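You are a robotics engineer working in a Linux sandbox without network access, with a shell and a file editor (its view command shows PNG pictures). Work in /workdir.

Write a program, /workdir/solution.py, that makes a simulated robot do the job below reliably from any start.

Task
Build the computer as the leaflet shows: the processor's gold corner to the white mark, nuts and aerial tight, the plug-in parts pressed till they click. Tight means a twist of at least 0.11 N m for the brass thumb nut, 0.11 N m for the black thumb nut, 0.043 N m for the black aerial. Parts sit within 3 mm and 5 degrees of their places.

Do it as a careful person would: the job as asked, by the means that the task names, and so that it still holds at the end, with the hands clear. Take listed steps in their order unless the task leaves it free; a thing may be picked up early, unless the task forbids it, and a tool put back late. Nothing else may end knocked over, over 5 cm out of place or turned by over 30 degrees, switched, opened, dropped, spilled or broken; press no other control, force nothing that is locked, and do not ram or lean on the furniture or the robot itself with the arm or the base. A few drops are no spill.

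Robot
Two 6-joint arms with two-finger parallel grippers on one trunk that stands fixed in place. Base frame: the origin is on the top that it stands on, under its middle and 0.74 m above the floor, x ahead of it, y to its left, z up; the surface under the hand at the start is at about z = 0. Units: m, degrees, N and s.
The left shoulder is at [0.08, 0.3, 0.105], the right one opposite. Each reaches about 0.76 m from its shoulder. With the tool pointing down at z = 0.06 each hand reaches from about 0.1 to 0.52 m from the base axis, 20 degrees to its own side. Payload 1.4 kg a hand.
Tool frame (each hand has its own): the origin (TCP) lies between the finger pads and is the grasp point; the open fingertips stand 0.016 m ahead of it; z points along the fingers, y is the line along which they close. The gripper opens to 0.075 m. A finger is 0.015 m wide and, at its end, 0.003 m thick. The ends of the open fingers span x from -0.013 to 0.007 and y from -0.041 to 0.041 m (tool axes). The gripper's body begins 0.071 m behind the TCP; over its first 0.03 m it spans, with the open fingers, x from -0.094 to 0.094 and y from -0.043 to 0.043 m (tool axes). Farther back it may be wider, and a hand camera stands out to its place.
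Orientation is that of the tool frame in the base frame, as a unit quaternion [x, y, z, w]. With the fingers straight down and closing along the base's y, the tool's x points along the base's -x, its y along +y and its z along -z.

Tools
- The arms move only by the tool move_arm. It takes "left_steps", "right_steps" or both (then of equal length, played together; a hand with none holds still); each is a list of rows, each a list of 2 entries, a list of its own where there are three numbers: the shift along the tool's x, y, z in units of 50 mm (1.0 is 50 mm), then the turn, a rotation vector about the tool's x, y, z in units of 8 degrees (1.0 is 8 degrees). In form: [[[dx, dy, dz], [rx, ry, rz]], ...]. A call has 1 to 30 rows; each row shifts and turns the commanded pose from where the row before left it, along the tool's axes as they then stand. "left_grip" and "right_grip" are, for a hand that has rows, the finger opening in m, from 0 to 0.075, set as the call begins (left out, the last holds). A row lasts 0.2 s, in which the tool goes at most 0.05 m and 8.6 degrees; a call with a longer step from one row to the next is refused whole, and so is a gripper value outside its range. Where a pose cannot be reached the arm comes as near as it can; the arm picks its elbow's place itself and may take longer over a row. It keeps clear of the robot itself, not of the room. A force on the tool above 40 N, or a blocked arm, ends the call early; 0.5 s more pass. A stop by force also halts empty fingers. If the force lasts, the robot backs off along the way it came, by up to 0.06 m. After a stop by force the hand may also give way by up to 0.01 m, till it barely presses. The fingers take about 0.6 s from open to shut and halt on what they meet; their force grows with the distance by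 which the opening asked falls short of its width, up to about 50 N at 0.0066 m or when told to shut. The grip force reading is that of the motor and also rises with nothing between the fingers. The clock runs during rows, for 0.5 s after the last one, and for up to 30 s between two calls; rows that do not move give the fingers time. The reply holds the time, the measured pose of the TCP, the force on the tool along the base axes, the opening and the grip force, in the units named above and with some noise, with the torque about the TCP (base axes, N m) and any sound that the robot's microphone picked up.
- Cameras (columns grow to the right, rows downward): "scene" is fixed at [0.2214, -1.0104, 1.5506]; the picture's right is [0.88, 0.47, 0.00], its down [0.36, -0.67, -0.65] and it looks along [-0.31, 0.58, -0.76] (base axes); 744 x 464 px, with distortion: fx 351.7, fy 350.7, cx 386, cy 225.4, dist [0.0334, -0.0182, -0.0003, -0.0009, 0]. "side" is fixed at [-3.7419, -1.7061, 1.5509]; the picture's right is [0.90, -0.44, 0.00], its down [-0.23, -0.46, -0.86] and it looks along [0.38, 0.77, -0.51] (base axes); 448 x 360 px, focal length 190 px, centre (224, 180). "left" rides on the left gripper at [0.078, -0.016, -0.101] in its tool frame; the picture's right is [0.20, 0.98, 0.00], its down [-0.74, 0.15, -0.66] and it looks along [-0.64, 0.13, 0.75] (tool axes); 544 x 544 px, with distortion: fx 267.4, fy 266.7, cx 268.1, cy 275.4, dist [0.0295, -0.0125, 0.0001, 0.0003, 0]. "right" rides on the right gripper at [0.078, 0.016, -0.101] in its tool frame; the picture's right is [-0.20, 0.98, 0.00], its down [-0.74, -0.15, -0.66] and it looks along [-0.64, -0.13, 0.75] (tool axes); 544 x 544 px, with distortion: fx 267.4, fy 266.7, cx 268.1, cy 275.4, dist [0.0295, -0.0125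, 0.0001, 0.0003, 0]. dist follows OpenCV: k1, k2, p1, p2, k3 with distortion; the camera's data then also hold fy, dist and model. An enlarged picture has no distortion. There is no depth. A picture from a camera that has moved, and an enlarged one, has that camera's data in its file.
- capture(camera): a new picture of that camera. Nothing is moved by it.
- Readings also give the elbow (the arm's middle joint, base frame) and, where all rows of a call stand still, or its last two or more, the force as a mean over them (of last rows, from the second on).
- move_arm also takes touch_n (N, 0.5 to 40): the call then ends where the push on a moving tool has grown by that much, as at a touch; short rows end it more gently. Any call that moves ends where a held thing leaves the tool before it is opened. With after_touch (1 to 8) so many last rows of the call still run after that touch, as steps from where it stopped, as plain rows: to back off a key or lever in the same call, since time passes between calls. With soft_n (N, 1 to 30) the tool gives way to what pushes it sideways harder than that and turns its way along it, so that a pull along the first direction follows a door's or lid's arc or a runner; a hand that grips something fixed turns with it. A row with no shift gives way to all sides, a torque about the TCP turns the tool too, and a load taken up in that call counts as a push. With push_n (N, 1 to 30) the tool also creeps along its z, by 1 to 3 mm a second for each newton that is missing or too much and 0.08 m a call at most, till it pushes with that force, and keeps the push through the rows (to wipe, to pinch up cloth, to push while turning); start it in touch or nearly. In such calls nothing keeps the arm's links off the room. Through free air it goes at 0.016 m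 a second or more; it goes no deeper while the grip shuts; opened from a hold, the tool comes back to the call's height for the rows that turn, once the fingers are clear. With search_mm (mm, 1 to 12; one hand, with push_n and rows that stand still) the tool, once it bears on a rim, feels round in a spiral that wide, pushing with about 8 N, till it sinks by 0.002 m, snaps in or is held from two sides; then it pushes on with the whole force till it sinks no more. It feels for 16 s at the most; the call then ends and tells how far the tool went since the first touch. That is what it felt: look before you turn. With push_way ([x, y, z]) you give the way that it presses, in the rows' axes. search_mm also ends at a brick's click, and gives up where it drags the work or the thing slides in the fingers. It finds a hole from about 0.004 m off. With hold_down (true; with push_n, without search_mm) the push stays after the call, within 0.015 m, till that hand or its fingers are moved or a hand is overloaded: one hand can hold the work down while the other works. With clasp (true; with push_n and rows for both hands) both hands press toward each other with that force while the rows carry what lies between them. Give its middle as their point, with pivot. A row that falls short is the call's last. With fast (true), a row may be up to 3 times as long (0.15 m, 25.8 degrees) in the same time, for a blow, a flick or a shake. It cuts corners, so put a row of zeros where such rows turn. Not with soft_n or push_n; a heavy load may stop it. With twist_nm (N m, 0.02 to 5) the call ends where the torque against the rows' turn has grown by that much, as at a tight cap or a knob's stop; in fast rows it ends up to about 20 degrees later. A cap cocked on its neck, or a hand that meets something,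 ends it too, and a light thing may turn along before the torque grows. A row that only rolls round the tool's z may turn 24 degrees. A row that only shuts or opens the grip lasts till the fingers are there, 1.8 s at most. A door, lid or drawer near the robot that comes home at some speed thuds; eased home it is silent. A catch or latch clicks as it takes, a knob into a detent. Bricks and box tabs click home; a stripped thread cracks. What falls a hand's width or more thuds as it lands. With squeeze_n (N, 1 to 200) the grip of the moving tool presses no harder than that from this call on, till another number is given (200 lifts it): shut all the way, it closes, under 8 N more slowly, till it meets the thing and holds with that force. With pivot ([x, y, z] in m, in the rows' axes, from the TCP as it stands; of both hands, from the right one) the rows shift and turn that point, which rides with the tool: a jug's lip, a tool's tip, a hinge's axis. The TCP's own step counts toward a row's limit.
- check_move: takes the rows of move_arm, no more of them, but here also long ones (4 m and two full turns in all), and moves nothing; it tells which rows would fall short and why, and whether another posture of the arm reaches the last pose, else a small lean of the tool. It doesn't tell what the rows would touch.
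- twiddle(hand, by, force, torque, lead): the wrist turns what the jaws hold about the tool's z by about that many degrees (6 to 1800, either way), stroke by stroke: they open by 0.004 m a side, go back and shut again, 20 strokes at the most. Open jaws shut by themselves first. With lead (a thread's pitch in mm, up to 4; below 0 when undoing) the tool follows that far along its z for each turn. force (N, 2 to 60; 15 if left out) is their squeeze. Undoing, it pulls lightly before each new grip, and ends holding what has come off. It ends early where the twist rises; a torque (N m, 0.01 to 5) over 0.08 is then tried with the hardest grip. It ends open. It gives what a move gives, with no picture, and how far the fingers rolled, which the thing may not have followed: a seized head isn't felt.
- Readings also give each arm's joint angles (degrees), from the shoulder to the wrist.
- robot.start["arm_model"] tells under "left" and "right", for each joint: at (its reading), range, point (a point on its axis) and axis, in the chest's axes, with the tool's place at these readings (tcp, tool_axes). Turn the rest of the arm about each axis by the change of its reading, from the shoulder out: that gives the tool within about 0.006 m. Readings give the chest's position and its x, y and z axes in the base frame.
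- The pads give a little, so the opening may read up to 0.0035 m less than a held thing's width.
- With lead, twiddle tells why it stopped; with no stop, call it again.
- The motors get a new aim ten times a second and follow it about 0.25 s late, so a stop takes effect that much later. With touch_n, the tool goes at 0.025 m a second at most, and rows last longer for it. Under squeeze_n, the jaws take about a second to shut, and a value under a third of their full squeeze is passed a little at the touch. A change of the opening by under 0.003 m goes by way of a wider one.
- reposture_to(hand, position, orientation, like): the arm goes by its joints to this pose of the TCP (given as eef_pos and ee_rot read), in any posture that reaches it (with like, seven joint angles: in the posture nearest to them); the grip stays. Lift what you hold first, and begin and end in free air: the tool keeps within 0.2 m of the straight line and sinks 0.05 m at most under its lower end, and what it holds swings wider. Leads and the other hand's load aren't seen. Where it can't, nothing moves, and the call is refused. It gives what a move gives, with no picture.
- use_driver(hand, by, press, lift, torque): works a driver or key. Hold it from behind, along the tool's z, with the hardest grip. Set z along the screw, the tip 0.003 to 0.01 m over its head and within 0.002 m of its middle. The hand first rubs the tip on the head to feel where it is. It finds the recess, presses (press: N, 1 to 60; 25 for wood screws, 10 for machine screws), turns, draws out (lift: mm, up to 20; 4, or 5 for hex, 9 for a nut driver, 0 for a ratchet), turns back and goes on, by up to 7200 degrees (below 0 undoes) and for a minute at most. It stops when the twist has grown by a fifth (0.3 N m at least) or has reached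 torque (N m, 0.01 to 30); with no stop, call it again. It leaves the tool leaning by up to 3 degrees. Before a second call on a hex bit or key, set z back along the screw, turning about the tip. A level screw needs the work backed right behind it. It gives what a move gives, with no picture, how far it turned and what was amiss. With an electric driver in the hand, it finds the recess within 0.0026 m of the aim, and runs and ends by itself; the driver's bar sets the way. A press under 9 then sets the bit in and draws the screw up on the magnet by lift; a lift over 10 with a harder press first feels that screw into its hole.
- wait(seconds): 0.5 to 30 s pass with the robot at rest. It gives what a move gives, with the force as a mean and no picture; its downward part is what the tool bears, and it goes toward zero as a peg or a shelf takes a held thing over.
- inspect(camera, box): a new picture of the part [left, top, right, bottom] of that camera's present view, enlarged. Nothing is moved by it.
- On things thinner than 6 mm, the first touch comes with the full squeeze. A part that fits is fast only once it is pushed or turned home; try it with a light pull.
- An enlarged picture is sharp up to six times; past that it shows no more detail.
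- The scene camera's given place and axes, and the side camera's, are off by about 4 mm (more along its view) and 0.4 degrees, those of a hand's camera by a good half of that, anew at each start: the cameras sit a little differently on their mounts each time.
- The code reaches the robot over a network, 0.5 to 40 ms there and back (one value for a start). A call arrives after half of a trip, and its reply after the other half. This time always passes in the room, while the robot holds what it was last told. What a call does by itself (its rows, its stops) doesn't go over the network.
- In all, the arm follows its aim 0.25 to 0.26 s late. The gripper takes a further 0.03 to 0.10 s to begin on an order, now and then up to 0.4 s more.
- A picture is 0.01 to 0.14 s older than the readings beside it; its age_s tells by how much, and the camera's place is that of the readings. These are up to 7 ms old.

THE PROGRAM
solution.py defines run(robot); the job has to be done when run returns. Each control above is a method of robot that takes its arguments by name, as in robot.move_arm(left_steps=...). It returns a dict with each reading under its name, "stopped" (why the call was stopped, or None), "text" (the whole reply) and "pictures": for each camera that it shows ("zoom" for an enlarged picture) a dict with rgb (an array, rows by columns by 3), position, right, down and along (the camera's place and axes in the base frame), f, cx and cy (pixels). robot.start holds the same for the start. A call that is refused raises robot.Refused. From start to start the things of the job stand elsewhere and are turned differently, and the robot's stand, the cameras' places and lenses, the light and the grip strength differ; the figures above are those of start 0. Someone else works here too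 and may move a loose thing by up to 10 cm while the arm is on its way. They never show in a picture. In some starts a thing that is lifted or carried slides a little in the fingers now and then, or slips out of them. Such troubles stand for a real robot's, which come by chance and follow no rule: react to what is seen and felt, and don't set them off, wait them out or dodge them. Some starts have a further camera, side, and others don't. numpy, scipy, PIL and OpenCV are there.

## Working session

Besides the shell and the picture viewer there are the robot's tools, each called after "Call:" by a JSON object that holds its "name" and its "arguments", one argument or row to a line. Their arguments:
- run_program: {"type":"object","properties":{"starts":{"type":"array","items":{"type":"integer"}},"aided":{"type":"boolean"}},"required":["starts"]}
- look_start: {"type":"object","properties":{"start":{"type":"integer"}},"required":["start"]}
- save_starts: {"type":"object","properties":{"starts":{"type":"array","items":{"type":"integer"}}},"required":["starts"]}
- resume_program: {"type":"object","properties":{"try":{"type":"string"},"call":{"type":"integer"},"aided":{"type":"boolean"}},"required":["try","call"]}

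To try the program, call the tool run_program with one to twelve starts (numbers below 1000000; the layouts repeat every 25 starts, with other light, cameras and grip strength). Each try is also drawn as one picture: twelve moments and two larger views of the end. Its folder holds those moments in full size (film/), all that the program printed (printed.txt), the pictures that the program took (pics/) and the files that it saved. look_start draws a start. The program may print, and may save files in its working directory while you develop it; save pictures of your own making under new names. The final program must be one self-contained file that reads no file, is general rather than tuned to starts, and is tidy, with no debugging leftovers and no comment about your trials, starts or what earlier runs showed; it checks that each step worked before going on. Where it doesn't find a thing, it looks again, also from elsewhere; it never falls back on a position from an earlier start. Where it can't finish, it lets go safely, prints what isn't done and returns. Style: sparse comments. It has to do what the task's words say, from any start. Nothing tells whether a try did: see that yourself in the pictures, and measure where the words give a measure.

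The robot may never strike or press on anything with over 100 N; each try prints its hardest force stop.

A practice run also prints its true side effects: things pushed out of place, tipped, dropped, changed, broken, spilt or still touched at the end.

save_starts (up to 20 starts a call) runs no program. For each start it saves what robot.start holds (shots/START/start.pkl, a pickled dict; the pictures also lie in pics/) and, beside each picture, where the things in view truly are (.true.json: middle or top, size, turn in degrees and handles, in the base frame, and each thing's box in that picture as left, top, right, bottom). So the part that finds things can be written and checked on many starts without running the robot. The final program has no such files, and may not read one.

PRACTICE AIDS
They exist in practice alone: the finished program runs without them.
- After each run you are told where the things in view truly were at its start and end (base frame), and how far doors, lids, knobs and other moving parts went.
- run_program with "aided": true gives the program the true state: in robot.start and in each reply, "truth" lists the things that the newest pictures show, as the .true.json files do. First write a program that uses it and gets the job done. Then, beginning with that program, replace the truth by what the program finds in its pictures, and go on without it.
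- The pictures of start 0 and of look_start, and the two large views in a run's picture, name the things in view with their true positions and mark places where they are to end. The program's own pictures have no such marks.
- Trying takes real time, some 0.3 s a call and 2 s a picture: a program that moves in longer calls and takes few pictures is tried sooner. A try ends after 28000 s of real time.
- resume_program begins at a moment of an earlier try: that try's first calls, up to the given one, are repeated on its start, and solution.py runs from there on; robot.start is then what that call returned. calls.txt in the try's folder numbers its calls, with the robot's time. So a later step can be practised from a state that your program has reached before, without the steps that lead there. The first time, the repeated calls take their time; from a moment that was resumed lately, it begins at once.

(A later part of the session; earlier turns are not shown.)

```bash
cd /workdir; cat src/i_screw.py src/j_job.py
```

```text
# ---------------------------------------------------------------- screwing

PITCH = 0.7
LIGHT_SQUEEZE = 14


class Stud:
    """A hand that turns a round part on an upright stud, stroke by stroke, between two yaws."""

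    def __init__(self, arm, handling, seat, grip, yaws):
        self.arm, self.handling, self.seat, self.grip = arm, handling, seat, grip
        self.first, self.last = yaws[0], yaws[-1]
        self.height = 1.5
        self.trims = {}

    def tool(self, yaw):
        return self.seat @ at(z=self.height, yaw=yaw) @ self.grip

    def yaw(self):
        middle = (self.first + self.last) / 2
        return middle + wrap(yaw_of(inv(self.seat) @ self.arm.place @ inv(self.grip)) - middle)

    def swing(self, yaw, squeeze):
        """Shuts the fingers with a force, or with 0 opens them, and turns to a yaw; returns how far clockwise that was."""
        arm, start = self.arm, self.yaw()
        stations = [arm.command]
        for between in np.linspace(start, yaw, int(abs(start - yaw) / 18) + 2)[1:]:
            joints = arm.solve(self.tool(between), stations[-1])
            if joints is None:
                raise Trouble(f"the {arm.side} arm cannot turn that far")
            stations.append(joints + arm.trim)
        arm.send(stations, rest=1, grip=0 if squeeze else self.handling.opening, squeeze_n=squeeze or 200, fast=True)
        return start - self.yaw()

    def stroke(self, yaw, squeeze):
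        """A swing with the trim that suits its direction, which is learnt while the fingers are open."""
        arm, clockwise = self.arm, yaw < self.yaw()
        arm.trim = self.trims.get(clockwise, arm.trim)
        turned = self.swing(yaw, squeeze)
        note("  stroke", turned, (apply(arm.place, PINCH) - apply(self.tool(yaw), PINCH)) / MM, arm.opening / MM, arm.force, arm.torque @ arm.place[:3, 2])
        if not squeeze and abs(self.yaw() - yaw) < 4 and np.abs(arm.steer(self.tool(yaw), PINCH)).max() > 2:
            arm.arrive(self.tool(yaw), PINCH, 2)
        self.trims[clockwise] = arm.trim
        return turned

    def effort(self):
        arm = self.arm
        by_lag = 0.87 * STIFFNESS[5] * (arm.command - arm.joints)[5]
        return (by_lag - arm.torque @ arm.place[:3, 2]) / 2 / -self.grip[2, 2]

    def tighten(self):
        """Tries the part with a hard grip, in small steps while it resists; tells whether it is tight."""
        idle, twists = [], []
        for yaw in self.first - np.array([3, 5]):
            self.swing(yaw, 0)
            idle.append(self.effort())
        for yaw in np.arange(self.first - 9, self.last, -4):
            self.swing(yaw, self.handling.squeeze)
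            twists.append(self.effort() - np.mean(idle))
            if len(twists) > 3 and (min(twists[-3:]) > self.handling.twist or np.mean(twists[-3:]) < 0.06):
                break
        note("tighten", np.array(idle), np.array(twists), self.arm.opening / MM)
        if self.arm.opening / MM < self.handling.width / 2:
            raise Trouble("there is nothing on the stud")
        return min(twists[-3:]) > self.handling.twist

    def run_down(self, left):
        """Turns a part home, some degrees away, with a grip that slips before the thread is strained; tells whether it got tight."""
        turned, trial = 0, left + 90
        while turned < left + 7 * 360:
            height = 1.5 + PITCH * max(left - turned - 540, 0) / 360
            self.height = height - 2 * (turned < left / 6)
            turned += max(self.stroke(self.last, LIGHT_SQUEEZE), 20)
            self.height = height
            self.stroke(self.first, 0)
            if turned > trial:
                self.watch(round(turned))
                if self.tighten():
                    return True
                trial = turned + 180
        return False

    def slacken(self, angle):
        count = int(angle / (self.first - self.last)) + 1
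        for _ in range(count):
            self.stroke(self.last, 0)
            self.stroke(self.last + angle / count, 200)


class Screwing(Work):
    def arc(self, arm, part, handling, grip, seat):
        """The longest run of yaws through which the hand can turn the part on its seat, clockwise."""
        def reaches(yaw, height):
            joints = arm.solve(seat @ at(z=height, yaw=yaw) @ grip)
            return joints is not None and arm.chain.margin(joints) > 2.5

        points, things, runs = hand_points(handling.opening * MM), arm.surroundings(part), [[]]
        for yaw in arm.bearing(seat[:3, 3]) - yaw_of(seat) + np.arange(110, -111, -10):
            if reaches(yaw, 8) and clearance(apply(seat @ at(z=2, yaw=yaw) @ grip, points), things) > 3:
                runs[-1].append(yaw)
            else:
                runs.append([])
        yaws = max(runs, key=len)
        return yaws if len(yaws) > 3 and reaches(yaws[len(yaws) // 3], handling.rise + 9) else []

    def stud(self, arm, part, handling, seat):
        """Chooses the hand's lean for a stud; returns it with the stud and the yaw at which to come down."""
        arcs = {lean: self.arc(arm, part, handling, hand_pose(*handling.point, 0, lean), seat) for lean in handling.leans}
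        note("arcs", [(round(a[0]), round(a[-1])) if a else None for a in arcs.values()])
        lean = max(arcs, key=lambda lean: arcs[lean] and len(arcs[lean]) + 30 * np.cos(lean * DEG) or 0)
        if not arcs[lean]:
            raise Trouble(f"there is no room to turn the {part.name}")
        return lean, Stud(arm, handling, seat, hand_pose(*handling.point, 0, lean), arcs[lean]), arcs[lean][len(arcs[lean]) // 3]

    def screw(self, arm, part, handling, base, seat, slack=0):
        """Sets a part on its stud, unless it is there already, tightens it and turns it back by slack."""
        seat = base.place @ seat
        lean, stud, yaw = self.stud(arm, part, handling, seat)
        stud.watch = lambda tag="": (arm.look(apply(seat, part.shape.points)), truth(self, part, tag))
        if part.base is base:
            tool = stud.tool(yaw)
            arm.travel(raised(tool, 45), grip=handling.opening)
            self.align(arm, [arm.look()], base)
            arm.settle(tool, PINCH, [height for height in (24, 19, 12, 6, 2, 0) if arm.solve(raised(tool, height + 3)) is not None])
            left = 0
        else:
            self.pick(arm, part, dataclasses.replace(handling, leans=(lean,)), seat)
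            for tool, point in self.offers(arm, part, handling, base, seat @ at(yaw=yaw)):
                arm.settle(tool, point, np.r_[np.arange(arm.above(tool, point) - 3, 0, -3), 0], free=False)
                if arm.press(tool, point, 2.5) < handling.rise - 5:
                    break
            part.put(seat, base)
            left = 360 * handling.turns
            stud.watch()
        if not stud.run_down(left):
            raise Trouble(f"the {part.name} does not get tight")
        if slack:
            stud.watch("tight")
            stud.slacken(slack)
        self.withdraw(arm, handling.opening)
        if not self.sits(arm, part, seat):
            note("DOUBT")
            print(f"The {part.name} is tight, but may not be all the way down.")


# ---------------------------------------------------------------- the job

BOARD = Handling(23.7, (72, 8, 14), (-90,), (0, 6), rise=14, pinches=[(23.7, X, (72, 8, 14))])
NUT = Handling(21, (0, 0, 14.5), (0,), (8, 14, 20, 26, 32), rise=12.7, room=9, turns=6, twist=0.3,
               pinches=[(21, Y, (0, 0, 12))], asides=(-22, 0, 22))
PROCESSOR = Handling(38, (0, 0, 7.7), (0, 180), (0, 4), rise=2.5, tolerance=0.8, pinches=[(38, X, (0, 0, 2)), (38, Y, (0, 0, 2))])
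SINK = Handling(56, (0, 0, 23), (0,), (-8, 0, 8, 16), rise=17, room=14, pinches=[(56, Y, (0, 0, 22)), (56, X, (0, 16, 12))])
SUPPLY = Handling(54.5, (0, 0, 34), (0, 180), (-8, 0, 8, 16), rise=9.5, room=14,
                  pinches=[(54.5, Y, (0, 0, 22)), (54.5, Y, (0, 0, 34)), (44.5, Z, (0, 0, 22))])
FAN = Handling(55.7, (0, 0, 10.5), (0,), (0, 8), rise=7.5, clicks=True, pinches=[(55.7, Y, (0, 0, 7.5))])
MEMORY = Handling(6.2, (0, 0, 29), (0,), (8, 16, 24), rise=6, lift=26, clicks=True,
                  stowed=[(0, 0), *itertools.product((-45, 0, 45), (-90, 90))],
                  pinches=[(6.2, Y, (0, 0, 24)), (6.2, Y, (40, 0, 24)), (33.6, Z, (0, 0, 16.8)), (33.6, Z, (50, 0, 16.8))])
DISK = Handling(70, (0, 0, 70), (0,), (20, 27, 34), rise=22.3, lift=24, clicks=True, stowed=[(0, 0)],
                pinches=[(70, Y, (0, 0, z)) for z in (30, 50, 70)] + [(9.6, X, (0, y, z)) for y in (-20, 20) for z in (50, 80)])
CARD = Handling(9.7, (-4.05, 0, 50), (90,), (10, 16, 22, 28), rise=9.15, lift=18, clicks=True, stowed=[(0, 0)],
                pinches=[(9.7, X, (-4.05, -6, 46)), (14.5, X, (-6.45, 36, 45)), (62, Z, (0, 0, 31))])
STICK = Handling(17, (0, 0, 42), (0,), (30, 36, 42), rise=9.3, lift=16, clicks=True, stowed=[(0, 0)],
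                 pinches=[(17.5, Y, (0, 0, 28)), (17.5, Y, (0, 0, 40)), (7.75, X, (0, 0, 38))])
AERIAL = Handling(9.4, (0, 0, 72), (0,), (26, 32, 38, 44), rise=11, lift=16, turns=3, squeeze=30, twist=0.09,
                  pinches=[(9.4, Y, (0, 0, 72)), (11, Y, (0, 0, 45))])


class Job(Screwing):
    def __init__(self, robot):
        super().__init__(robot)
        self.handlings = {part: handling for _, _, part, handling, *_ in self.steps()}

    def steps(self):
        """The leaflet's steps: a name, the arm, the part, its handling, what it goes onto and its seats there."""
        left, right, frame, board, brass, black = self.left, self.right, self.frame, self.board, self.brass, self.black
        return [
            ("main board", left, board, BOARD, frame, at(0, 55, 11.6)),
            ("brass nut A", right, brass[0], NUT, board, at(-77, 77)),
            ("brass nut B", right, brass[1], NUT, board, at(77, -77)),
            ("processor", left, self.processor, PROCESSOR, board, at(0, 28, 5.3)),
            ("heat sink", left, self.sink, SINK, board, at(0, 28, 9.3)),
            # The first nut is left slack till the second is on, so that the heat sink is drawn down level.
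            ("far black nut", right, black[0], NUT, board, at(43, 28, 41.3), 240),
            ("near black nut", right, black[1], NUT, board, at(-43, 28, 41.3)),
            ("tightening the far black nut", right, black[0], NUT, board, at(43, 28, 41.3)),
            ("power supply", right, self.supply, SUPPLY, frame, at(42, -98, 1)),
            ("fan", left, self.fan, FAN, board, at(0, 28, 41.3)),
            ("first memory stick", right, self.memory[0], MEMORY, board, at(4, -30)),
            ("second memory stick", right, self.memory[1], MEMORY, board, at(4, -55)),
            ("first disk", right, self.disks[0], DISK, frame, at(-42, -98, 1)),
            ("second disk", right, self.disks[1], DISK, frame, at(-80, -98, 1)),
            ("network card", right, self.card, CARD, board, at(-76, 8)),
            ("boot stick", right, self.stick, STICK, board, at(72, 30, 23.5)),
            ("aerial", right, self.aerial, AERIAL, board, at(72, -2, 28)),
        ]

    def perform(self, arm, part, handling, *where):
        for last in (False, False, True):
            try:
                return (self.screw if handling.turns else self.mount)(arm, part, handling, *where)
            except Exception as trouble:
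                note("RETRY", str(trouble), "" if isinstance(trouble, Trouble) else _tb.format_exc())
                self.let_go(arm, handling.opening)
                if last:
                    raise
                print(f"Trying again, as {trouble}.")

    def park(self):
        for arm in (self.left, self.right):
                arm.park()


def run(robot):
    job = Job(robot)
    undone = [name for name, *_ in job.steps()]
    try:
        job.survey()
        for name, *step in job.steps():
            note("=====", name, _TIME[0])
            job.perform(*step)
            undone.remove(name)
    except Exception as trouble:
        note("STOPPED", _tb.format_exc())
        print(f"Stopped, as {trouble}. Not done: {', '.join(undone)}.")
    else:
        print("The computer is built.")
    job.park()
```

```bash
cd /workdir; cat dev/lg; cat dev/u.py | head -150; ls runs/035_start106 runs/035_start106/film
```

```text
#!/bin/bash
# lg RUN [from-pattern] : log without settle lines
sed -n "/===== ${2:-}/,\$p" /workdir/runs/$1/log.txt | grep -v '  settle' | awk '{k=$1 $2; if (($2=="held"||$2=="base") && seen[k]++) next; print}' | cut -c1-${W:-220}
import pickle,cv2,numpy as np,glob
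def load(run):
    L=pickle.load(open(glob.glob(f'/workdir/runs/{run}*/log.pkl')[0],'rb'))
    for e in L:
        if 'png' in e: e['cam']['rgb']=cv2.imdecode(e['png'],1)[...,::-1].copy()
    return L
def show(ims,out='a',cols=3,labels=None,scale=1,gamma=1):
    h=max(i.shape[0] for i in ims);w=max(i.shape[1] for i in ims);cols=min(cols,len(ims))
    W=np.zeros((h*((len(ims)+cols-1)//cols),w*cols,3),np.uint8)
    for k,i in enumerate(ims):
        i=np.ascontiguousarray(i).copy()
        if i.ndim==2: i=np.dstack([i]*3).copy()
        if gamma!=1: i=(255*(i/255.)**gamma).astype(np.uint8)
        if labels is not None: cv2.putText(i,str(labels[k]),(3,14),0,0.5,(255,255,0),1)
        W[h*(k//cols):h*(k//cols)+i.shape[0],w*(k%cols):w*(k%cols)+i.shape[1]]=i
    if scale!=1: W=cv2.resize(W,None,fx=scale,fy=scale,interpolation=cv2.INTER_AREA if scale<1 else cv2.INTER_CUBIC)
    cv2.imwrite(f'/workdir/tmp/{out}.png',W[...,::-1])
for _f in sorted(glob.glob('/workdir/src/[a-y]_*.py')): exec(compile(open(_f).read(),_f,'exec'))
np.set_printoptions(suppress=True,linewidth=200,precision=3)
def camT(c): return pose(c['position'],Rotation.from_matrix(np.array([c['right'],c['down'],c['along']]).T).as_matrix())
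def V(e): return View(e['cam'],camT(e['cam']))
def draw(v,items,k=1,gamma=.8,crop=None):
    im=cv2.resize((255*(v.rgb/255.)**gamma).astype(np.uint8),None,fx=k,fy=k,interpolation=cv2.INTER_CUBIC)
    for n,(s,p) in enumerate(items):
        pts,_=v.outline(s,p,[Thing('',it[0],local=it[1]) for m,it in enumerate(items) if m!=n])
        for x,y in (v.project(apply(p,pts))+.5)*k-.5:
            cv2.circle(im,(int(x*16),int(y*16)),10,[(255,0,0),(255,0,255),(0,255,0),(255,255,0),(0,255,255)][n%5],-1,cv2.LINE_AA,4)
    return im
def rectify(v,place,z,x0,x1,y0,y1,k=6,grid=10,axes='xy',gamma=.7):
    a,b=np.meshgrid(np.arange(x0,x1,1/k),np.arange(y1,y0,-1/k))
    P={'xy':np.dstack([a,b,z+0*a]),'xz':np.dstack([a,z+0*a,b]),'yz':np.dstack([z+0*a,a,b])}[axes]
    px=v.project(apply(place,P*MM)).astype(np.float32)
    im=cv2.remap((255*(v.rgb/255.)**gamma).astype(np.uint8),px,None,cv2.INTER_CUBIC); o=im.copy()
    for x in range(int(np.ceil(x0/grid)*grid),int(x1),grid): cv2.line(o,(int((x-x0)*k),0),(int((x-x0)*k),9999),(255,255,0),1)
    for y in range(int(np.ceil(y0/grid)*grid),int(y1),grid): cv2.line(o,(0,int((y1-y)*k)),(9999,int((y1-y)*k)),(255,255,0),1)
    im=cv2.addWeighted(im,.7,o,.3,0)
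    for x in range(int(np.ceil(x0/grid)*grid),int(x1),grid): cv2.putText(im,str(x),(int((x-x0)*k)+1,im.shape[0]-3),0,.4,(255,0,0),1)
    for y in range(int(np.ceil(y0/grid)*grid),int(y1),grid): cv2.putText(im,str(y),(1,int((y1-y)*k)-2),0,.4,(255,0,0),1)
    return im
def truth(e,name,n=0):
    t=[t for t in e['truth'] if t['name']==name][n]
    return at(t['centre'][0]*1000,t['centre'][1]*1000,t['foot_top_z'][0]*1000,t['yaw']+90)
def tw(t): return np.r_[t[:3]/MM,t[3:]/DEG].round(2)
def tri(obs):
    A=np.zeros((3,3));b=np.zeros(3);rs=[]
    for v,place,px in obs:
        c=inv(place)@v.camera; r=unit(c[:3,:3]@np.r_[(np.array(px)-v.centre)/v.focal,1]); M=np.eye(3)-np.outer(r,r);A+=M;b+=M@c[:3,3];rs.append((M,c[:3,3]))
    p=np.linalg.solve(A,b); return (p/MM).round(1),np.round([np.linalg.norm(M@(p-c))/MM for M,c in rs],1)
def visible(v,shape,place,others=()):
    eye=(inv(place)@v.camera)[:3,3]; points=shape.edges(eye)
    keep=np.flatnonzero(v.shows(v.project(apply(place,points))))
    keep=keep[~shape.hides(eye,points[keep],-0.04*MM)]
    for other,op in others:
        into=inv(op)@place; keep=keep[~other.hides(apply(into,eye),apply(into,points[keep]),0.4*MM)]
    return keep,eye
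def bundle(make,par,groups,fixed=(),reaches=(2,1.2,.8,.5,.3,0,0),sig=2.0,arg=False,quiet=False):
    """groups: dicts with views, place, anchor, prior, others(optional, relative to place)"""
    names=[k for k in par if k not in fixed]; p0=dict(par); n=len(names)
    for reach in reaches:
        cache={}
        def shapes(v):
            key=getattr(v,'arg',None) if arg else None
            if key not in cache:
                mk=(lambda p:make(p,key)) if arg else make
                cache[key]=(mk(par),[mk({**par,k:par[k]+1e-5}) for k in names])
            return cache[key]
        data=[]
        for g in groups:
            parts=[]
            for v in g['views']:
                S,D=shapes(v)
                keep,eye=visible(v,S,g['place'],g.get('others',()))
                if len(keep)<3: continue
                pts=S.edges(eye)[keep]; px,nr=v.normals(g['place'],pts,S.tangents[keep])
                depth=np.median(apply(inv(v.camera)@g['place'],pts)[:,2]); span=float(np.clip(reach*MM*v.focal[0]/depth,2.5,60))
                J=v.jacobian(g['place'],pts,nr)
                G=np.array([((d.edges(eye)[keep]-pts)/1e-5*J[:,:3]).sum(1) for d in D]).T
                parts.append((*v.steps(px,nr,int(span)+2),J,G,np.full(len(pts),span/2)))
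            data.append([np.concatenate(x) for x in zip(*parts)])
        dp=np.zeros(n); tws=[np.zeros(6) for g in groups]
        for shrink in .85**np.arange(8):
            H=np.eye(n)/sig**2; b=np.array([p0[k]-par[k] for k in names])/sig**2; st=[]
            for g,(off,w,J,G,wd),t in zip(groups,data,tws):
                aim,tr=match(off,w,J@t+G@dp,np.maximum(wd*shrink,.8)); g['share']=np.mean(tr>.4); g['rms']=np.sqrt(np.sum(tr*(aim-J@t-G@dp)**2)/tr.sum()); tr=tr/1.5**2
                A=(J.T*tr)@J+g['prior']; g['info']=A; a=J.T@(tr*aim)+g['prior']@twist_between(g['place'],g['anchor']); B=(J.T*tr)@G
                Ai=np.linalg.inv(A); H+=(G.T*tr)@G-B.T@Ai@B; b+=G.T@(tr*aim)-B.T@Ai@a; st.append((Ai,a,B))
            dp=np.linalg.solve(H,b); tws=[Ai@(a-B@dp) for Ai,a,B in st]
        for k,d in zip(names,dp): par[k]+=d
        for g,t in zip(groups,tws): g['place']=nudged(g['place'],t)
    sd=np.sqrt(np.diag(np.linalg.inv(H)))
    if not quiet:
        print(', '.join(f'{k}={par[k]:.2f}'+(f'(±{s:.1f})' if s>.15 else '') for k,s in zip(names,sd)))
        print('share',np.round([g['share'] for g in groups],2)[:30],'rms',np.round(np.mean([g['rms'] for g in groups]),2))
    return par
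NOM={s:pose([.0782,-k*.0162,-.1003],Rotation.from_matrix(np.array([[k*.2028,.9792,0],[-.7385,k*.1527,-.6566],[-.643,k*.1336,.7542]]).T).as_matrix()) for s,k in (('left',1),('right',-1))}
def loadv(run):
    L=load(run); M=dict(NOM)
    for side in M:
        es=[e for e in L if e['tag']=='finger' and e['side']==side]
        if es: M[side]=inv(fit_edges([View(es[3]['cam'],np.eye(4))],finger_shape(es[3]['opening']),inv(NOM[side]),spread(2,2,2,.25,.25,.25),7).place)
    for e in L:
        e['v']=V(e); e['mount']=M[e['side']]; e['v'].mask_hand(M[e['side']],e['opening'])
    return L
def find(L,name,n=0):
    out={}
    for e in L:
        for t in e['truth']:
            if t['name']==name: out[tuple(t['centre'])]=at(t['centre'][0]*1000,t['centre'][1]*1000,t['foot_top_z'][0]*1000,t['yaw']+90)
    return list(out.values())[n] if n is not None else list(out.values())
def pairs(L,tag):
    es=[e for e in L if e['tag']==tag]
    return [(a,b) for a,b in zip(es[::2],es[1::2])]
def stream(path):
    out=[]
    with open(path,'rb') as f:
        while True:
            try: out.append(pickle.load(f))
            except EOFError: return out
def rundir(run): return sorted(glob.glob(f'/workdir/runs/{run}'))[-1]
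def calls(run): return stream(rundir(run)+'/calls.pkl')
def kept(run): return stream(rundir(run)+'/keep.pkl')
def loadc(run):
    L=loadv(run); obs=[o for o in pickle.load(open('/workdir/tmp/obs.pkl','rb')) if o['run']==run]
    s=pickle.load(open(f"/workdir/shots/{run.split('start')[1]}/start.pkl",'rb'))
    for side in NOM:
        cal=Calibration(Chain(s['arm_model'][side],np.array([0,0,.105])))
        for o in obs:
            if o['side']==side: cal.add(o['tag'],o['P']@at(z=3*(o['tag']=='frame')),spread(1,1,1,.1,.1,.3),cal.chain.inverse(o['tool']),o['mount']@o['rel'],o['info'])
        for e in L:
            if e['side']==side: e['tool']=cal.tool(cal.chain.inverse(pose(e['p'],e['R']))); e['v'].camera=e['tool']@e['mount']; e['cal']=cal
    return L
def groups_for(tag,name,S,runs=(1,4,20),n=0,off=np.eye(4),prior=(2,2,1.5,.25,.25,2)):
    G=[]
    for r in runs:
        L=loadc(f'008_start{r}')
        for a,b in pairs(L,tag):
            P=min(find(L,name,None),key=lambda P:np.linalg.norm(b['v'].project(P[:3,3])-272))@off
            f=fit_edges([b['v']],S,P,spread(*prior),4)
            G.append(dict(views=[b['v']],place=f.place,anchor=P,prior=spread(*prior)))
    return G
class FakeRobot:
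    def __init__(s,n=1): s.start=pickle.load(open(f'/workdir/shots/{n}/start.pkl','rb'))
def layout(n):
    import json
    out={}
    for t in {(t['name'],tuple(t['centre'])):t for f in glob.glob(f'/workdir/shots/{n}/pics/000_*.true.json') for t in json.load(open(f))['things'] if 'centre' in t and 'foot_top_z' in t}.values():
        out.setdefault(t['name'],[]).append(at(t['centre'][0]*1000,t['centre'][1]*1000,t['foot_top_z'][0]*1000,t['yaw']+90))
    return out
def picmap(run):
    fs=sorted((int(p.split('/')[-1].split('_')[0]),p) for p in glob.glob(rundir(run)+'/pics/*.png'))
runs/035_start106:
calls.pkl
calls.txt
film
film.png
keep.pkl
log.txt
pics
printed.txt
solution.py

runs/035_start106/film:
00_0s.png
01_42s.png
02_120s.png
03_170s.png
04_241s.png
05_378s.png
06_518s.png
07_793s.png
08_928s.png
09_1085s.png
10_1335s.png
11_1548s.png
```

```bash
cd /workdir; awk '/===== first memory/,/===== second memory/' runs/035_start106/printed.txt | cut -c1-200 | head -70
```

```text
(no output)
```

```bash
cd /workdir; sed -n '/===== first memory/,$p' runs/035_start106/log.txt | cut -c1-200 | head -70; sed -n '150,260p' dev/u.py
```

```text
[1011] ===== first memory stick 1469.7
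[1015] choose memory stick (2.4 1.1) (0 0 29 0 -8 0) (13 25 92 57 89 9) 8 2
[1019] base 0.72 0.72 (1.34 -1.39 0.13 -0.34 0.21 0.29)
[1019] spot memory stick 0.83 0.58 (-0.06 0.03 0 0 0 -0.08)
[1021]   settle 0 (2.33 7.4 2.26) (0.15 -0.59 0.28) (0.4 0.3 0.6)
[1022]   settle 0 (-0.75 5.19 -2.3) (0.15 -0.24 0.06) (1.5 0.6 1.6)
[1023]   settle 0 (-0.16 4.37 4.2) (0.15 -0.24 0.06) (3.9 2.9 4.3)
[1024]   settle 0 (-0.2 3.71 10.37) (0.62 -0.79 0.08) (5.2 3.8 10.3)
[1025]   settle 0 (-0.06 3.24 12.49) (1.08 -1.13 0.12) (4.4 3.7 10.9)
[1026]   settle 0 (0.03 2.85 12.58) (1.31 -1.12 0.14) (-1.5 0.9 9.4)
[1027]   settle 0 (0.12 2.56 12.47) (1.42 -1.11 0.15) (-3.7 2.2 8.9)
[1028]   settle 0 (0.21 2.44 12.36) (1.3 -0.99 0.13) (-4.3 1.7 10.2)
[1029]   settle 0 (0.36 2.34 12.2) (1.29 -0.65 0.14) (-1.9 2 11.3)
[1030]   settle 0 (0.17 2.13 11.92) (1.29 -0.76 0.14) (0.7 3.4 13.2)
[1031]   settle 0 (0.25 1.92 11.81) (1.17 -0.65 0.13) (-2.1 2.8 14.3)
[1032]   settle 0 (0.37 1.71 11.74) (1.06 -0.77 0.12) (0 3.6 15.1)
[1032] RETRY something is in the way at the memory stick 
[1037] choose memory stick (4.2 1.3) (0 0 29 0 -24 0) (14 11 112 35 92 10) 7 2
[1041] base 0.73 0.73 (2.04 -0.87 -0.28 -0.34 0.16 0.3)
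[1041] spot memory stick 0.91 0.74 (0.3 0.07 0 0 0 -0.08)
[1043]   settle 0 (1.64 7.28 1.77) (-0.12 -0.18 0.09) (-0.3 -1.3 0.6)
[1044]   settle 0 (-0.48 5.98 -0.87) (-0.1 -0.04 -0.02) (0.7 0.7 0.4)
[1045]   settle 0 (0.23 4.34 5.09) (-0.24 -0.29 0.06) (2.5 2 6.8)
[1046]   settle 0 (0.43 3.9 11.67) (0.55 -1.43 0.32) (-2.2 1.5 8.7)
[1047]   settle 0 (0.62 3.44 13.41) (1.07 -1.3 0.56) (-3.3 0 10.5)
[1048]   settle 0 (0.7 3.05 13.27) (1.34 -1.17 0.39) (-2 1.5 11.9)
[1049]   settle 0 (0.9 2.65 13.16) (1.42 -1.17 0.53) (-4.9 2.2 10.9)
[1050]   settle 0 (0.88 2.43 12.84) (1.33 -1.04 0.39) (-4.9 -0.1 12.6)
[1051]   settle 0 (1.05 2.3 12.69) (1.17 -0.7 0.02) (-6.4 1.7 13.1)
[1052]   settle 0 (1.25 2.09 12.51) (1.18 -0.82 0.01) (-3.2 2.2 14.4)
[1053]   settle 0 (1.35 1.89 12.41) (1.18 -0.82 0.01) (-4.9 3.2 15.2)
[1054]   settle 0 (1.28 1.48 12.69) (1.05 -1.18 0.09) (-3.9 4 16.7)
[1054] RETRY something is in the way at the memory stick 
[1059] choose memory stick (27.4 1.1) (0 0 29 0 -8 0) (13 25 92 58 90 9) 93 2
[1064] base 0.7 0.7 (2.86 0.79 -0.14 -0.4 0.23 -0.17)
[1064] spot memory stick 0.85 0.62 (0.35 -0.22 0 0 0.01 0.05)
[1066]   settle 0 (1.37 9.31 1.57) (-0.17 -0.36 0.4) (-0.5 0.8 0.5)
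[1067]   settle 0 (-0.18 6.66 -1.47) (-0.16 -0.13 0.07) (-7.3 -1 -0.7)
[1068]   settle 0 (0.72 4.72 4.25) (-0.14 -0.24 -0.16) (1.9 0.9 4.9)
[1069]   settle 0 (0.51 3.76 10.64) (0.32 -0.9 -0.03) (4.5 2.1 8.4)
[1070]   settle 0 (0.55 3.31 12.48) (0.91 -1.34 -0.1) (4.1 2.4 10.6)
[1071]   settle 0 (0.75 3.35 12.55) (1.36 -1.33 -0.06) (-1.3 1 9)
[1072]   settle 0 (0.72 2.97 12.41) (1.7 -1.2 -0.03) (-3.1 2.3 9.8)
[1073]   settle 0 (0.82 2.87 12.31) (1.69 -1.19 -0.03) (-2.3 2.7 10.1)
[1074]   settle 0 (0.82 2.45 12.11) (1.58 -1.19 -0.04) (-1.9 2 11)
[1075]   settle 0 (0.88 2.43 11.88) (1.32 -0.86 0.17) (-1.1 1.5 13.6)
[1076]   settle 0 (0.89 2.2 11.7) (0.96 -0.87 0.37) (-1.4 2.1 14.2)
[1077]   settle 0 (0.91 2.1 11.62) (0.97 -0.98 0.37) (0.4 2.7 15.6)
[1077] RETRY something is in the way at the memory stick 
[1080] STOPPED Traceback (most recent call last):
  File "solution.py", line 2056, in run
    job.perform(*step)
    ~~~~~~~~~~~^^^^^^^
  File "solution.py", line 2035, in perform
    return (self.screw if handling.turns else self.mount)(arm, part, handling, *where)
           ~~~~~~~~~~~~~~~~~~~~~~~~~~~~~~~~~~~~~~~~~~~~~~^^^^^^^^^^^^^^^^^^^^^^^^^^^^^
  File "solution.py", line 1804, in mount
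    goal = self.pick(arm, part, handling, base.place @ seat)
  File "solution.py", line 1708, in pick
    missing = self.grab(arm, part, handling, move.grip)
  File "solution.py", line 1642, in grab
    raise Trouble(f"something is in the way at the {part.name}")
<run_path>.Trouble: something is in the way at the memory stick

[1082] ===== end 1548.4
    fs=sorted((int(p.split('/')[-1].split('_')[0]),p) for p in glob.glob(rundir(run)+'/pics/*.png'))
    ks=[c[0] for c in calls(run) if c[1] in ('capture','inspect') and 'pictures' in c[3]]
    return dict(zip(ks[::-1],[p for n,p in fs][::-1]))
def views(run, only=None):
    d=rundir(run); C={c[0]:c for c in calls(run)}; out=[]
    pics=picmap(run)
    ks=[k for k in kept(run) if k['tag']=='view']; off=0
    for k in ks:
        if only is not None and k['call'] not in only: continue
        o=C[k['call']][3]; p=dict(list(o['pictures'].values())[0]); p['rgb']=cv2.imread(pics[k['call']+off])[...,::-1]
        v=View(p,k['camera']); v.mask_hand(k['mount'],k['opening']); v.__dict__.update({a:b for a,b in k.items() if a!='camera'}); v.truth=o.get('truth'); out.append(v)
    return out
def tp(t): return tw(np.r_[t[:3, 3], rotvec(t)])
class Replay:
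    class Refused(Exception): pass
    def __init__(s,run):
        s.C=calls(run); s.k=0; s.pics=picmap(run); s.start=s.fill(0); s.truth={}
        for c in s.C:
            for t in c[3].get('truth') or []: s.truth.setdefault(t['name'],{})[tuple(np.round(t['centre'][:2],2))]=at(t['centre'][0]*1000,t['centre'][1]*1000,t['foot_top_z'][0]*1000,t['yaw']+90)
    def fill(s,k):
        o=s.C[k][3]
        for n,p in o.get('pictures',{}).items():
            f=s.pics.get(k); p['rgb']=cv2.imread(f)[...,::-1] if f else np.zeros((544,544,3),np.uint8)
        return o
    def __getattr__(s,name):
        def call(**kw):
            if name=='check_move': return {'text':''}
            if name in('capture','inspect'):
                s.k+=1
                while s.C[s.k][1] not in ('capture','inspect'): s.k+=1
            else:
                while s.k+1<len(s.C) and s.C[s.k+1][1] not in ('capture','inspect'): s.k+=1
                if s.C[s.k][1] in ('capture','inspect'): raise EOFError
            return s.fill(s.k)
        return call
def note(*a): print(*[np.round(x, 2).tolist() if isinstance(x, (np.ndarray, float)) else x for x in a])

SHAPES={t.name:t.shape for t in Scene(FakeRobot()).things}
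def overlay(v,names=None,k=1):
    its=[(SHAPES[n],p) for n,p,h in v.things if p is not None and n in SHAPES and n!='robot' and (names is None or n in names)]
    return draw(v,its,k)[::-1,::-1]
def peek(run,cs=None,last=6,names=None,raw=False,out='a',cols=3,scale=1,gamma=.8):
    ks=[k['call'] for k in kept(run) if k['tag']=='view']; vs=views(run,cs or ks[-last:])
    after={k['view']:k for k in kept(run) if k['tag']=='after'}
    for v in vs:
        if v.call in after: v.things=after[v.call]['things']; v.camera=after[v.call]['camera']
    show([(255*(v.rgb[::-1,::-1]/255.)**gamma).astype(np.uint8) if raw else overlay(v,names) for v in vs],labels=[v.call for v in vs],out=out,cols=cols,scale=scale)
def track(run,side):
    C=calls(run); s=C[0][3]; ch=Chain(s['arm_model'][side],np.array(s['chest position']))
    rd=lambda o:pose(o[side+'_eef_pos'],Rotation.from_quat(o[side+'_ee_rot']).as_matrix())
    T=rd(s); out=[]
    for n,name,kw,o in C[1:]:
        if side+'_steps' in kw and name=='move_arm':
            for a,b in kw[side+'_steps']: T=T@pose(np.array(a)*.05,rot(np.array(b)*8*DEG))
            q0=np.array(o[side+'_joint angles'])[MOVING_JOINTS]*DEG
            out.append((n,ch.inverse(T,q0)/DEG,ch.inverse(rd(o),q0)/DEG,q0/DEG,o))
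    return ch,out
def staged(n,cls=None):
    job=(cls or Job)(FakeRobot(n)); L=layout(n)
    def P(name,k=0,z=None):
        p=L[name][k].copy()
        if z is not None: p[2,3]=z*MM
        return p
    for t,name in ((job.frame,'computer frame'),(job.board,'main board'),(job.processor,'processor'),(job.sink,'heat sink'),(job.fan,'cooling fan'),(job.supply,'power supply')):
        if name in L: t.put(P(name,0,t.height))
    for ts,name in ((job.brass,'brass thumb nut'),(job.black,'black thumb nut')):
        for k,t in enumerate(ts):
            if k<len(L.get(name,[])): t.put(P(name,k))
    job.frame.put(at(350,0,6.5))
    m=max(L['memory stick'],key=lambda p:p[1,3]); job.stand.put(m@at(0,-66,-8))
    return job
def aviews(run,cs):
    vs=views(run,cs); after={k['view']:k for k in kept(run) if k['tag']=='after'}
    for v in vs:
        v.before=v.things; v.camera0=v.camera
        if v.call in after: v.things=after[v.call]['things']; v.camera=after[v.call]['camera']
    return vs
def placeof(v,name,k=None):
    c=[(h,p) for n,p,h in v.things if n==name and p is not None]
    return max(c,key=lambda c:c[0])[1] if k is None else c[k][1]
def crop(v,point,half=45,size=400,items=(),gamma=.7):
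    import copy
    c=v.project(point); k=size/(2*half); w=copy.copy(v)
    M=np.array([[k,0,-k*(c[0]-half)],[0,k,-k*(c[1]-half)]])
    w.rgb=cv2.warpAffine(v.rgb,M,(size,size),flags=cv2.INTER_CUBIC); w.clear=cv2.warpAffine(v.clear,M,(size,size),flags=0)
    w.focal=v.focal*k; w.centre=v.centre*k+M[:,2]
    return draw(w,list(items),1,gamma)[::-1,::-1]
def tagged(run,step,tag):
    import re
    out=[];on=False
    for l in open(rundir(run)+'/log.txt'):
        if '=====' in l: on=step in l
        m=re.match(r'\[(\d+)\] '+tag,l)
        if on and m: out.append(int(m.group(1)))
    return out
def runs(pat): return [d.split('/')[-1] for d in sorted(glob.glob('/workdir/runs/'+pat))]
def drops(pat='024_*'):
    import re
    out=[]
    for r in runs(pat):
        C=calls(r); L=open(rundir(r)+'/log.txt').read()
        for m in re.finditer(r'\[(\d+)\] DROP (.*?) \((.*?)\)',L):
            c=int(m[1]); name=m[2]
            dv=[int(x) for x in re.findall(r'\[(\d+)\] dropview',L) if int(x)>c][:4]
            p=np.array(m[3].split()[:3],float)
            ts={(tuple(t['centre'])):t for k in dv for t in C[k][3].get('truth') or [] if all(w in t['name'] for w in name.split())}
            t=min(ts.values(),key=lambda t:np.linalg.norm(np.array(t['centre'][:2])*1000-p[:2])-t['tilt']*3,default=None)
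            out.append(dict(run=r,name=name,p=p*MM,calls=dv,centre=np.array(t['centre']),tilt=t['tilt'],yaw=t['yaw']))
    return out
def scat(sets,cols=3,size=330):
    """sets: (x,y,(x0,x1,y0,y1),label[,colourflag])"""
```

```bash
cd /workdir; sed -n '/def grab/,/def lay/p' src_bak_0310/h_work.py | head -50; sed -n '/def steer/,/def above/p' src_bak_0310/f_arm.py
```

```text
    def grab(self, arm, part, handling, grip):
        """Lifts a part; tells whether it was there."""
        top = part.shape.points[:, 2].max() / MM - handling.point[2] + 8
        arm.travel(raised(part.place @ grip, max(40, top + 15)), grip=handling.opening)
        if not self.spot(arm, part):
            return False
        tool = part.place @ grip
        heights = [top + 7, *np.linspace(top + 3, 2, int(top / 12) + 2)]
        heights = [height for height in heights if arm.solve(raised(tool, height + 3)) is not None]
        if not heights:
            raise Trouble(f"the {part.name} is out of reach")
        way = arm.climb(arm.solve(raised(tool, heights[0] + 3)), arm.place[2, 3] / MM - 5, straight=True)
        arm.send([joints + arm.trim for joints in way[::-1]], pace=12, rest=0)
        arm.settle(tool, PINCH, heights)
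        if arm.arrive(tool, PINCH, handling.tolerance) > 3:
            raise Trouble(f"something is in the way at the {part.name}")
        arm.grip(0, squeeze_n=200)
        slide = twist_between(tool, arm.place)
        note("shut", arm.opening / MM, tw(slide))
        if not -4 < arm.opening / MM - handling.width < 2:
            raise Trouble(f"the fingers missed the {part.name}")
        if part.base is None and part.height > 5:
            self.things.append(Thing("support", support_shape(part), local=raised(part.place, -part.height)))
        self.origin = inv(arm.shift) @ part.place, part.base
        part.base, part.local = arm, inv(nudged(grip, slide * [1, 0, 1, 0, 1, 0]))
        self.grasp = part.local
        arm.trim += arm.sag(arm.joints) + arm.strain(arm.joints, 2 * DRAG, PINCH)
        arm.settle(tool, part.local[:3, 3], np.array([0.25, 1]) * handling.lift)
        return True

    def lay(self, arm, part, handling, place, base=None):
    def steer(self, tool, point, free=True):
        """Trims the command so that a point in the tool's axes comes to rest where it would with the tool at this pose."""
        miss = apply(tool, point) - apply(self.place, point)
        turn = rotvec(tool[:3, :3] @ self.place[:3, :3].T)
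        turn = (turn - turn.clip(-SLACK, SLACK)) * [free, free, 1]
        wanted = np.r_[miss.clip(-4 * MM, 4 * MM) * [1, 1, 0.8 * free] - np.cross(turn, self.place[:3, :3] @ point), turn]
        self.trim = (self.trim + 0.7 * np.linalg.solve(self.chain.jacobian(self.joints), wanted)).clip(-5 * DEG, 5 * DEG)
        return miss / MM

    def settle(self, tool, point, heights, free=True):
        """Comes down to a pose in small steps, which keeps the joints' friction on one side; returns the last miss."""
        for height in heights:
            self.go(raised(tool, height), pace=6, rest=1)
            miss = self.steer(raised(tool, height), point, free)
            note("  settle", height, -miss, -rotvec(tool[:3, :3] @ self.place[:3, :3].T) / DEG, self.force)
            if not free and miss[2] < -2:
                break
        return miss

    def arrive(self, tool, point, tolerance):
        """Comes to rest at a pose, as nearly as it can; returns the miss."""
        miss = self.settle(tool, point, [0])
        for _ in range(7):
            if np.abs(miss).max() < tolerance:
                break
            if miss[2] > tolerance:
                self.go(raised(tool, 7), pace=6, rest=0)
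            miss = self.settle(tool, point, [0])
        return np.abs(miss).max()

    def above(self, tool, point):
```

```bash
cd /workdir; f(){ sed -n "/===== $2/,\$p" runs/035_start$1/log.txt | cut -c1-150 | head -$3; }; f 104 "first disk" 22; echo; f 110 "network card" 18; echo; f 111 "heat sink" 60
```

```text
[936] ===== first disk 1328.3
[938] choose disk (0.8 0.6) (0 0 70 0 -20 0) (-4 15 97 48 89 1) 6 2
[943] base 0.86 0.86 (1.28 0.21 0.99 -0.15 0.23 -0.07)
[943] spot disk 0.93 0.92 (0.03 -0.02 0.05 -0.05 0.01 0.08)
[945]   settle 0 (5.02 -5.01 -1.54) (0.11 0.22 -0.07) (-1 0.3 0.4)
[946]   settle 0 (2.02 -3.6 -1.36) (0.22 0.23 -0.05) (3 -1.2 0.6)
[947]   settle 0 (5.5 -1.62 7.67) (0.15 -1.88 -0.18) (2.2 -1 3.5)
[948]   settle 0 (10.13 3.42 16.11) (0.5 -3.54 -0.01) (2 -0.4 6.3)
[949]   settle 0 (11.26 3.75 24.25) (1.2 -3.68 0) (-0.3 0.3 8.7)
[950]   settle 0 (12.65 4.52 33.11) (1.57 -3.58 -0.06) (-3.2 0.4 10.8)
[951]   settle 0 (15.6 4.91 33.92) (1.98 -3.12 0.36) (-5.3 0.4 11.5)
[952]   settle 0 (16.3 4.92 33.84) (1.99 -2.29 0.48) (-4.6 1.4 14)
[953]   settle 0 (16.64 5.08 33.66) (1.76 -1.83 0.56) (-5.3 0.7 13.9)
[954]   settle 0 (16.82 4.99 33.79) (1.15 -1.68 0.69) (-4.5 2.1 15.1)
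[955]   settle 0 (16.82 4.79 33.69) (1.17 -1.68 0.58) (-3 2 17.6)
[956]   settle 0 (16.78 4.59 33.58) (1.16 -2.15 0.58) (-5.7 2.1 16.4)
[957]   settle 0 (16.84 4.24 33.58) (1.4 -1.82 0.61) (-5 4 15.1)
[958]   settle 0 (16.95 4.05 33.47) (1.55 -1.94 0.41) (-3.2 3.1 17.2)
[958] RETRY something is in the way at the disk 
[963] choose disk (1.1 1) (0 0 70 0 -34 0) (-4 3 115 28 89 1) 4 2
[967] base 0.84 0.84 (2.1 0.4 0.21 -0.38 0.2 -0.01)
[967] spot disk 0.11 0.03 (-0.32 0.38 0 -0.01 0 0.07)

[1450] ===== network card 1902.8
[1452] choose network card (1.6 1.2) (-4.05 0 50 7.85 -7.85 89.75) (-8 15 101 67 80 -99) 8 2
[1457] base 0.73 0.73 (-0.67 1.6 0.47 0.25 -0.14 0.11)
[1457] spot network card 0.86 0.63 (0.37 1.88 0.02 0 0.09 0.11)
[1459]   settle 0 (9.06 -0.47 0.91) (-0.43 -0.02 0.17) (-0.4 0 1.2)
[1460]   settle 0 (6.57 0.48 -2.52) (-0.27 0.29 0.29) (1.9 -0.4 0.8)
[1461]   settle 0 (5.06 -0.99 5.67) (-0.52 -0.59 0.11) (-1.5 1.6 3.3)
[1462]   settle 0 (3.81 -0.35 15.84) (-0.58 -1.96 0) (0.9 0 10.2)
[1463]   settle 0 (3.5 0.1 17.78) (-0.73 -1.8 0) (-1.1 0.6 10.8)
[1464]   settle 0 (2.99 -0.86 17.58) (-0.74 -1.8 0) (-0.5 0 11.1)
[1465]   settle 0 (2.75 -0.41 17.37) (-0.88 -1.47 -0.15) (-0.4 -0.4 12.6)
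[1466]   settle 0 (2.04 -0.31 17.23) (-0.81 -1.39 -0.13) (1.4 0.7 14.3)
[1467]   settle 0 (1.62 -0.74 17.08) (-0.81 -1.23 -0.12) (-1.4 1 13.8)
[1468]   settle 0 (1.3 -0.84 17.12) (-0.82 -1.06 -0.11) (-1.5 0.5 15.8)
[1469]   settle 0 (-9.02 1.39 -12.5) (-0.12 3.24 0.12) (-2.7 -0.2 -1.4)
[1471]   settle 0 (-7.84 1.88 -13.45) (0.35 2.74 0.28) (1.5 -0.8 1.3)
[1471] RETRY something is in the way at the network card 
[1476] choose network card (2.4 2.5) (-4.05 0 50 21.95 -21.95 88.04) (-16 19 96 74 63 -109) 5 2

[417] ===== heat sink 641.0
[432] choose heat sink (2.2 6.9 6.3 0.6) (0 16 12 -23.51 23.51 87.75) (23 14 128 67 78 22) (145.51 535.02 0 0 0 70) 59 8
[435] spot heat sink 0.93 0.81 (-0.43 -0.85 1.44 -0.01 0.02 0.13)
[437]   settle 0 (-2.33 0.93 -0.53) (-0.12 0.13 -0.24) (0.4 0.3 1)
[438]   settle 0 (-0.63 0.08 -0.41) (-0.04 0.24 -0.38) (-0.2 0.1 0.2)
[439]   settle 0 (0.12 -0.04 1.14) (0.16 0.36 -0.07) (0.1 0 1)
[440]   settle 0 (-2.93 -0.44 12.1) (0.26 1.67 0.49) (1.9 -0.6 8.8)
[441]   settle 0 (-12.09 -0.71 21.55) (-0.04 4.91 1.51) (2.4 -0.6 12.8)
[442]   settle 0 (-12.13 -0.53 24.2) (-0.17 3.61 1.31) (4.5 -0.1 11)
[443]   settle 0 (-12.53 -0.47 24.31) (0 2.29 0.44) (0.4 -0.5 13)
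[444]   settle 0 (-12.92 -0.74 24.27) (0.17 1.94 0.16) (0.3 1.5 14.9)
[445]   settle 0 (-12.57 -0.37 24.19) (0.01 1.82 0.43) (2.6 -1.4 15.2)
[446]   settle 0 (-12.38 -0.15 24.08) (0.26 1.83 0.49) (-0.6 0.1 15)
[447]   settle 0 (-12.68 -0.35 24.08) (0.26 1.83 0.49) (2.8 -2 14)
[448]   settle 0 (-12.47 -0.16 24.08) (0.15 1.82 0.52) (1.1 -0.7 13.7)
[449]   settle 0 (-12.69 -0.25 24.07) (0.23 1.83 0.38) (2.3 -3.1 13.3)
[449] RETRY something is in the way at the heat sink 
[468] choose heat sink (0.8 6.4 6.3 0.6) (0 16 12 -11.77 11.77 89.44) (27 -2 135 60 83 29) (145.51 535.02 0 0 0 70) 38 8
[471] spot heat sink 0.4 0.26 (-0.58 6.37 -3.37 -0.03 -0.04 0.98)
[484] find heat sink 0.63 1371 (132.13 196.86 -4.43 -1.08 -1.14 94.87)
[498] examine heat sink 0.73 1416 (131.53 197.42 -1.92 0.57 0.43 -85.14)
[508] choose heat sink (1 6.4 6.3 0.6) (0 16 12 -11.77 11.77 89.44) (29 -4 138 60 82 32) (145.51 535.02 0 0 0 70) 39 4
[512] spot heat sink 0.95 0.79 (-1.17 -1.87 -0.52 -0.02 0.03 0.04)
[514]   settle 0 (-0.87 0.04 -0.22) (-0.09 0.35 -0.1) (0 -1.1 1.2)
[515]   settle 0 (-0.03 -0.65 0.1) (-0.18 0.24 0.02) (0.7 0.4 1.4)
[516]   settle 0 (-0.59 0.43 1.9) (-0.09 0.35 -0.1) (1.5 -0.4 3.8)
[517]   settle 0 (0.44 -0.39 12.21) (-0.31 0.23 -0.08) (4.1 -0.5 14.3)
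[518]   settle 0 (-2.06 0.69 21.91) (-0.44 1.25 0.17) (7.1 0.4 28.7)
[519]   settle 0 (-1.99 0.92 24.1) (-0.2 1.5 0.26) (10.2 3.5 30.8)
[520]   settle 0 (-2.43 0.75 23.79) (0.03 1.74 0.35) (9.5 1.6 31.1)
[521]   settle 0 (-2.3 0.63 24.29) (-0.08 1.51 0.36) (10.3 0.9 33.6)
[522] >> move_arm 763.3 stopped in row 2 (left hand): the force on the tool passed its limit at 42 N (the readings are from after the stop); the comma
[523] RETRY the left arm was stopped 
[536] choose heat sink (1 6.4 6.3 0.6) (0 16 12 -11.77 11.77 89.44) (29 -5 139 60 82 32) (145.51 535.02 0 0 0 70) 39 4
[540] spot heat sink 0.94 0.81 (0.2 -2.57 -0.03 0.08 0.03 1.17)
[542]   settle 0 (-0.65 -0.48 -0.22) (0.05 0.23 0.08) (-3 1.2 -0.3)
[543]   settle 0 (-0.12 -0.65 -0.31) (0.05 0.23 0.08) (0.5 -0.2 1.5)
[544]   settle 0 (-0.16 0.11 1.9) (0.05 0.23 0.08) (-0.3 -1.4 3.7)
[545]   settle 0 (0.55 -0.83 12.52) (-0.17 0.21 0.11) (2.6 -0.3 15.1)
[546]   settle 0 (-1.43 0.16 22.23) (-0.32 1.14 0.25) (7.6 0 25.5)
[547]   settle 0 (-1.64 0.07 24.63) (-0.19 1.15 0.35) (10.3 -0.1 31.5)
[548]   settle 0 (-1.96 0.37 24.13) (-0.2 1.37 0.35) (10.3 0.8 31.2)
[549]   settle 0 (-2.07 0.37 23.83) (-0.21 1.48 0.35) (11.8 1.2 33.4)
[550]   settle 0 (-2.16 0.51 23.21) (0.03 1.27 0.32) (10.2 -0.2 37.5)
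[551] >> move_arm 798.4 stopped in row 2 (left hand): the force on the tool passed its limit at 41 N (the readings are from after the stop); the comma
[552] RETRY the left arm was stopped 
[555] STOPPED Traceback (most recent call last):
  File "solution.py", line 2056, in run
    job.perform(*step)
    ~~~~~~~~~~~^^^^^^^
  File "solution.py", line 2035, in perform
    return (self.screw if handling.turns else self.mount)(arm, part, handling, *where)
           ~~~~~~~~~~~~~~~~~~~~~~~~~~~~~~~~~~~~~~~~~~~~~~^^^^^^^^^^^^^^^^^^^^^^^^^^^^^
  File "solution.py", line 1804, in mount
    goal = self.pick(arm, part, handling, base.place @ seat)
  File "solution.py", line 1708, in pick
    missing = self.grab(arm, part, handling, move.grip)
  File "solution.py", line 1640, in grab
    if arm.arrive(raised(tool, -0.7 * grip.spare), PINCH, 0.9 if grip.spare else handling.tolerance) > 3 + 2 * grip.spare:
       ~~~~~~~~~~^^^^^^^^^^^^^^^^^^^^^^^^^^^^^^^^^^^^^^^^^^^^^^^^^^^^^^^^^^^^^^^^^^^^^^^^^^^^^^^^^^^
```

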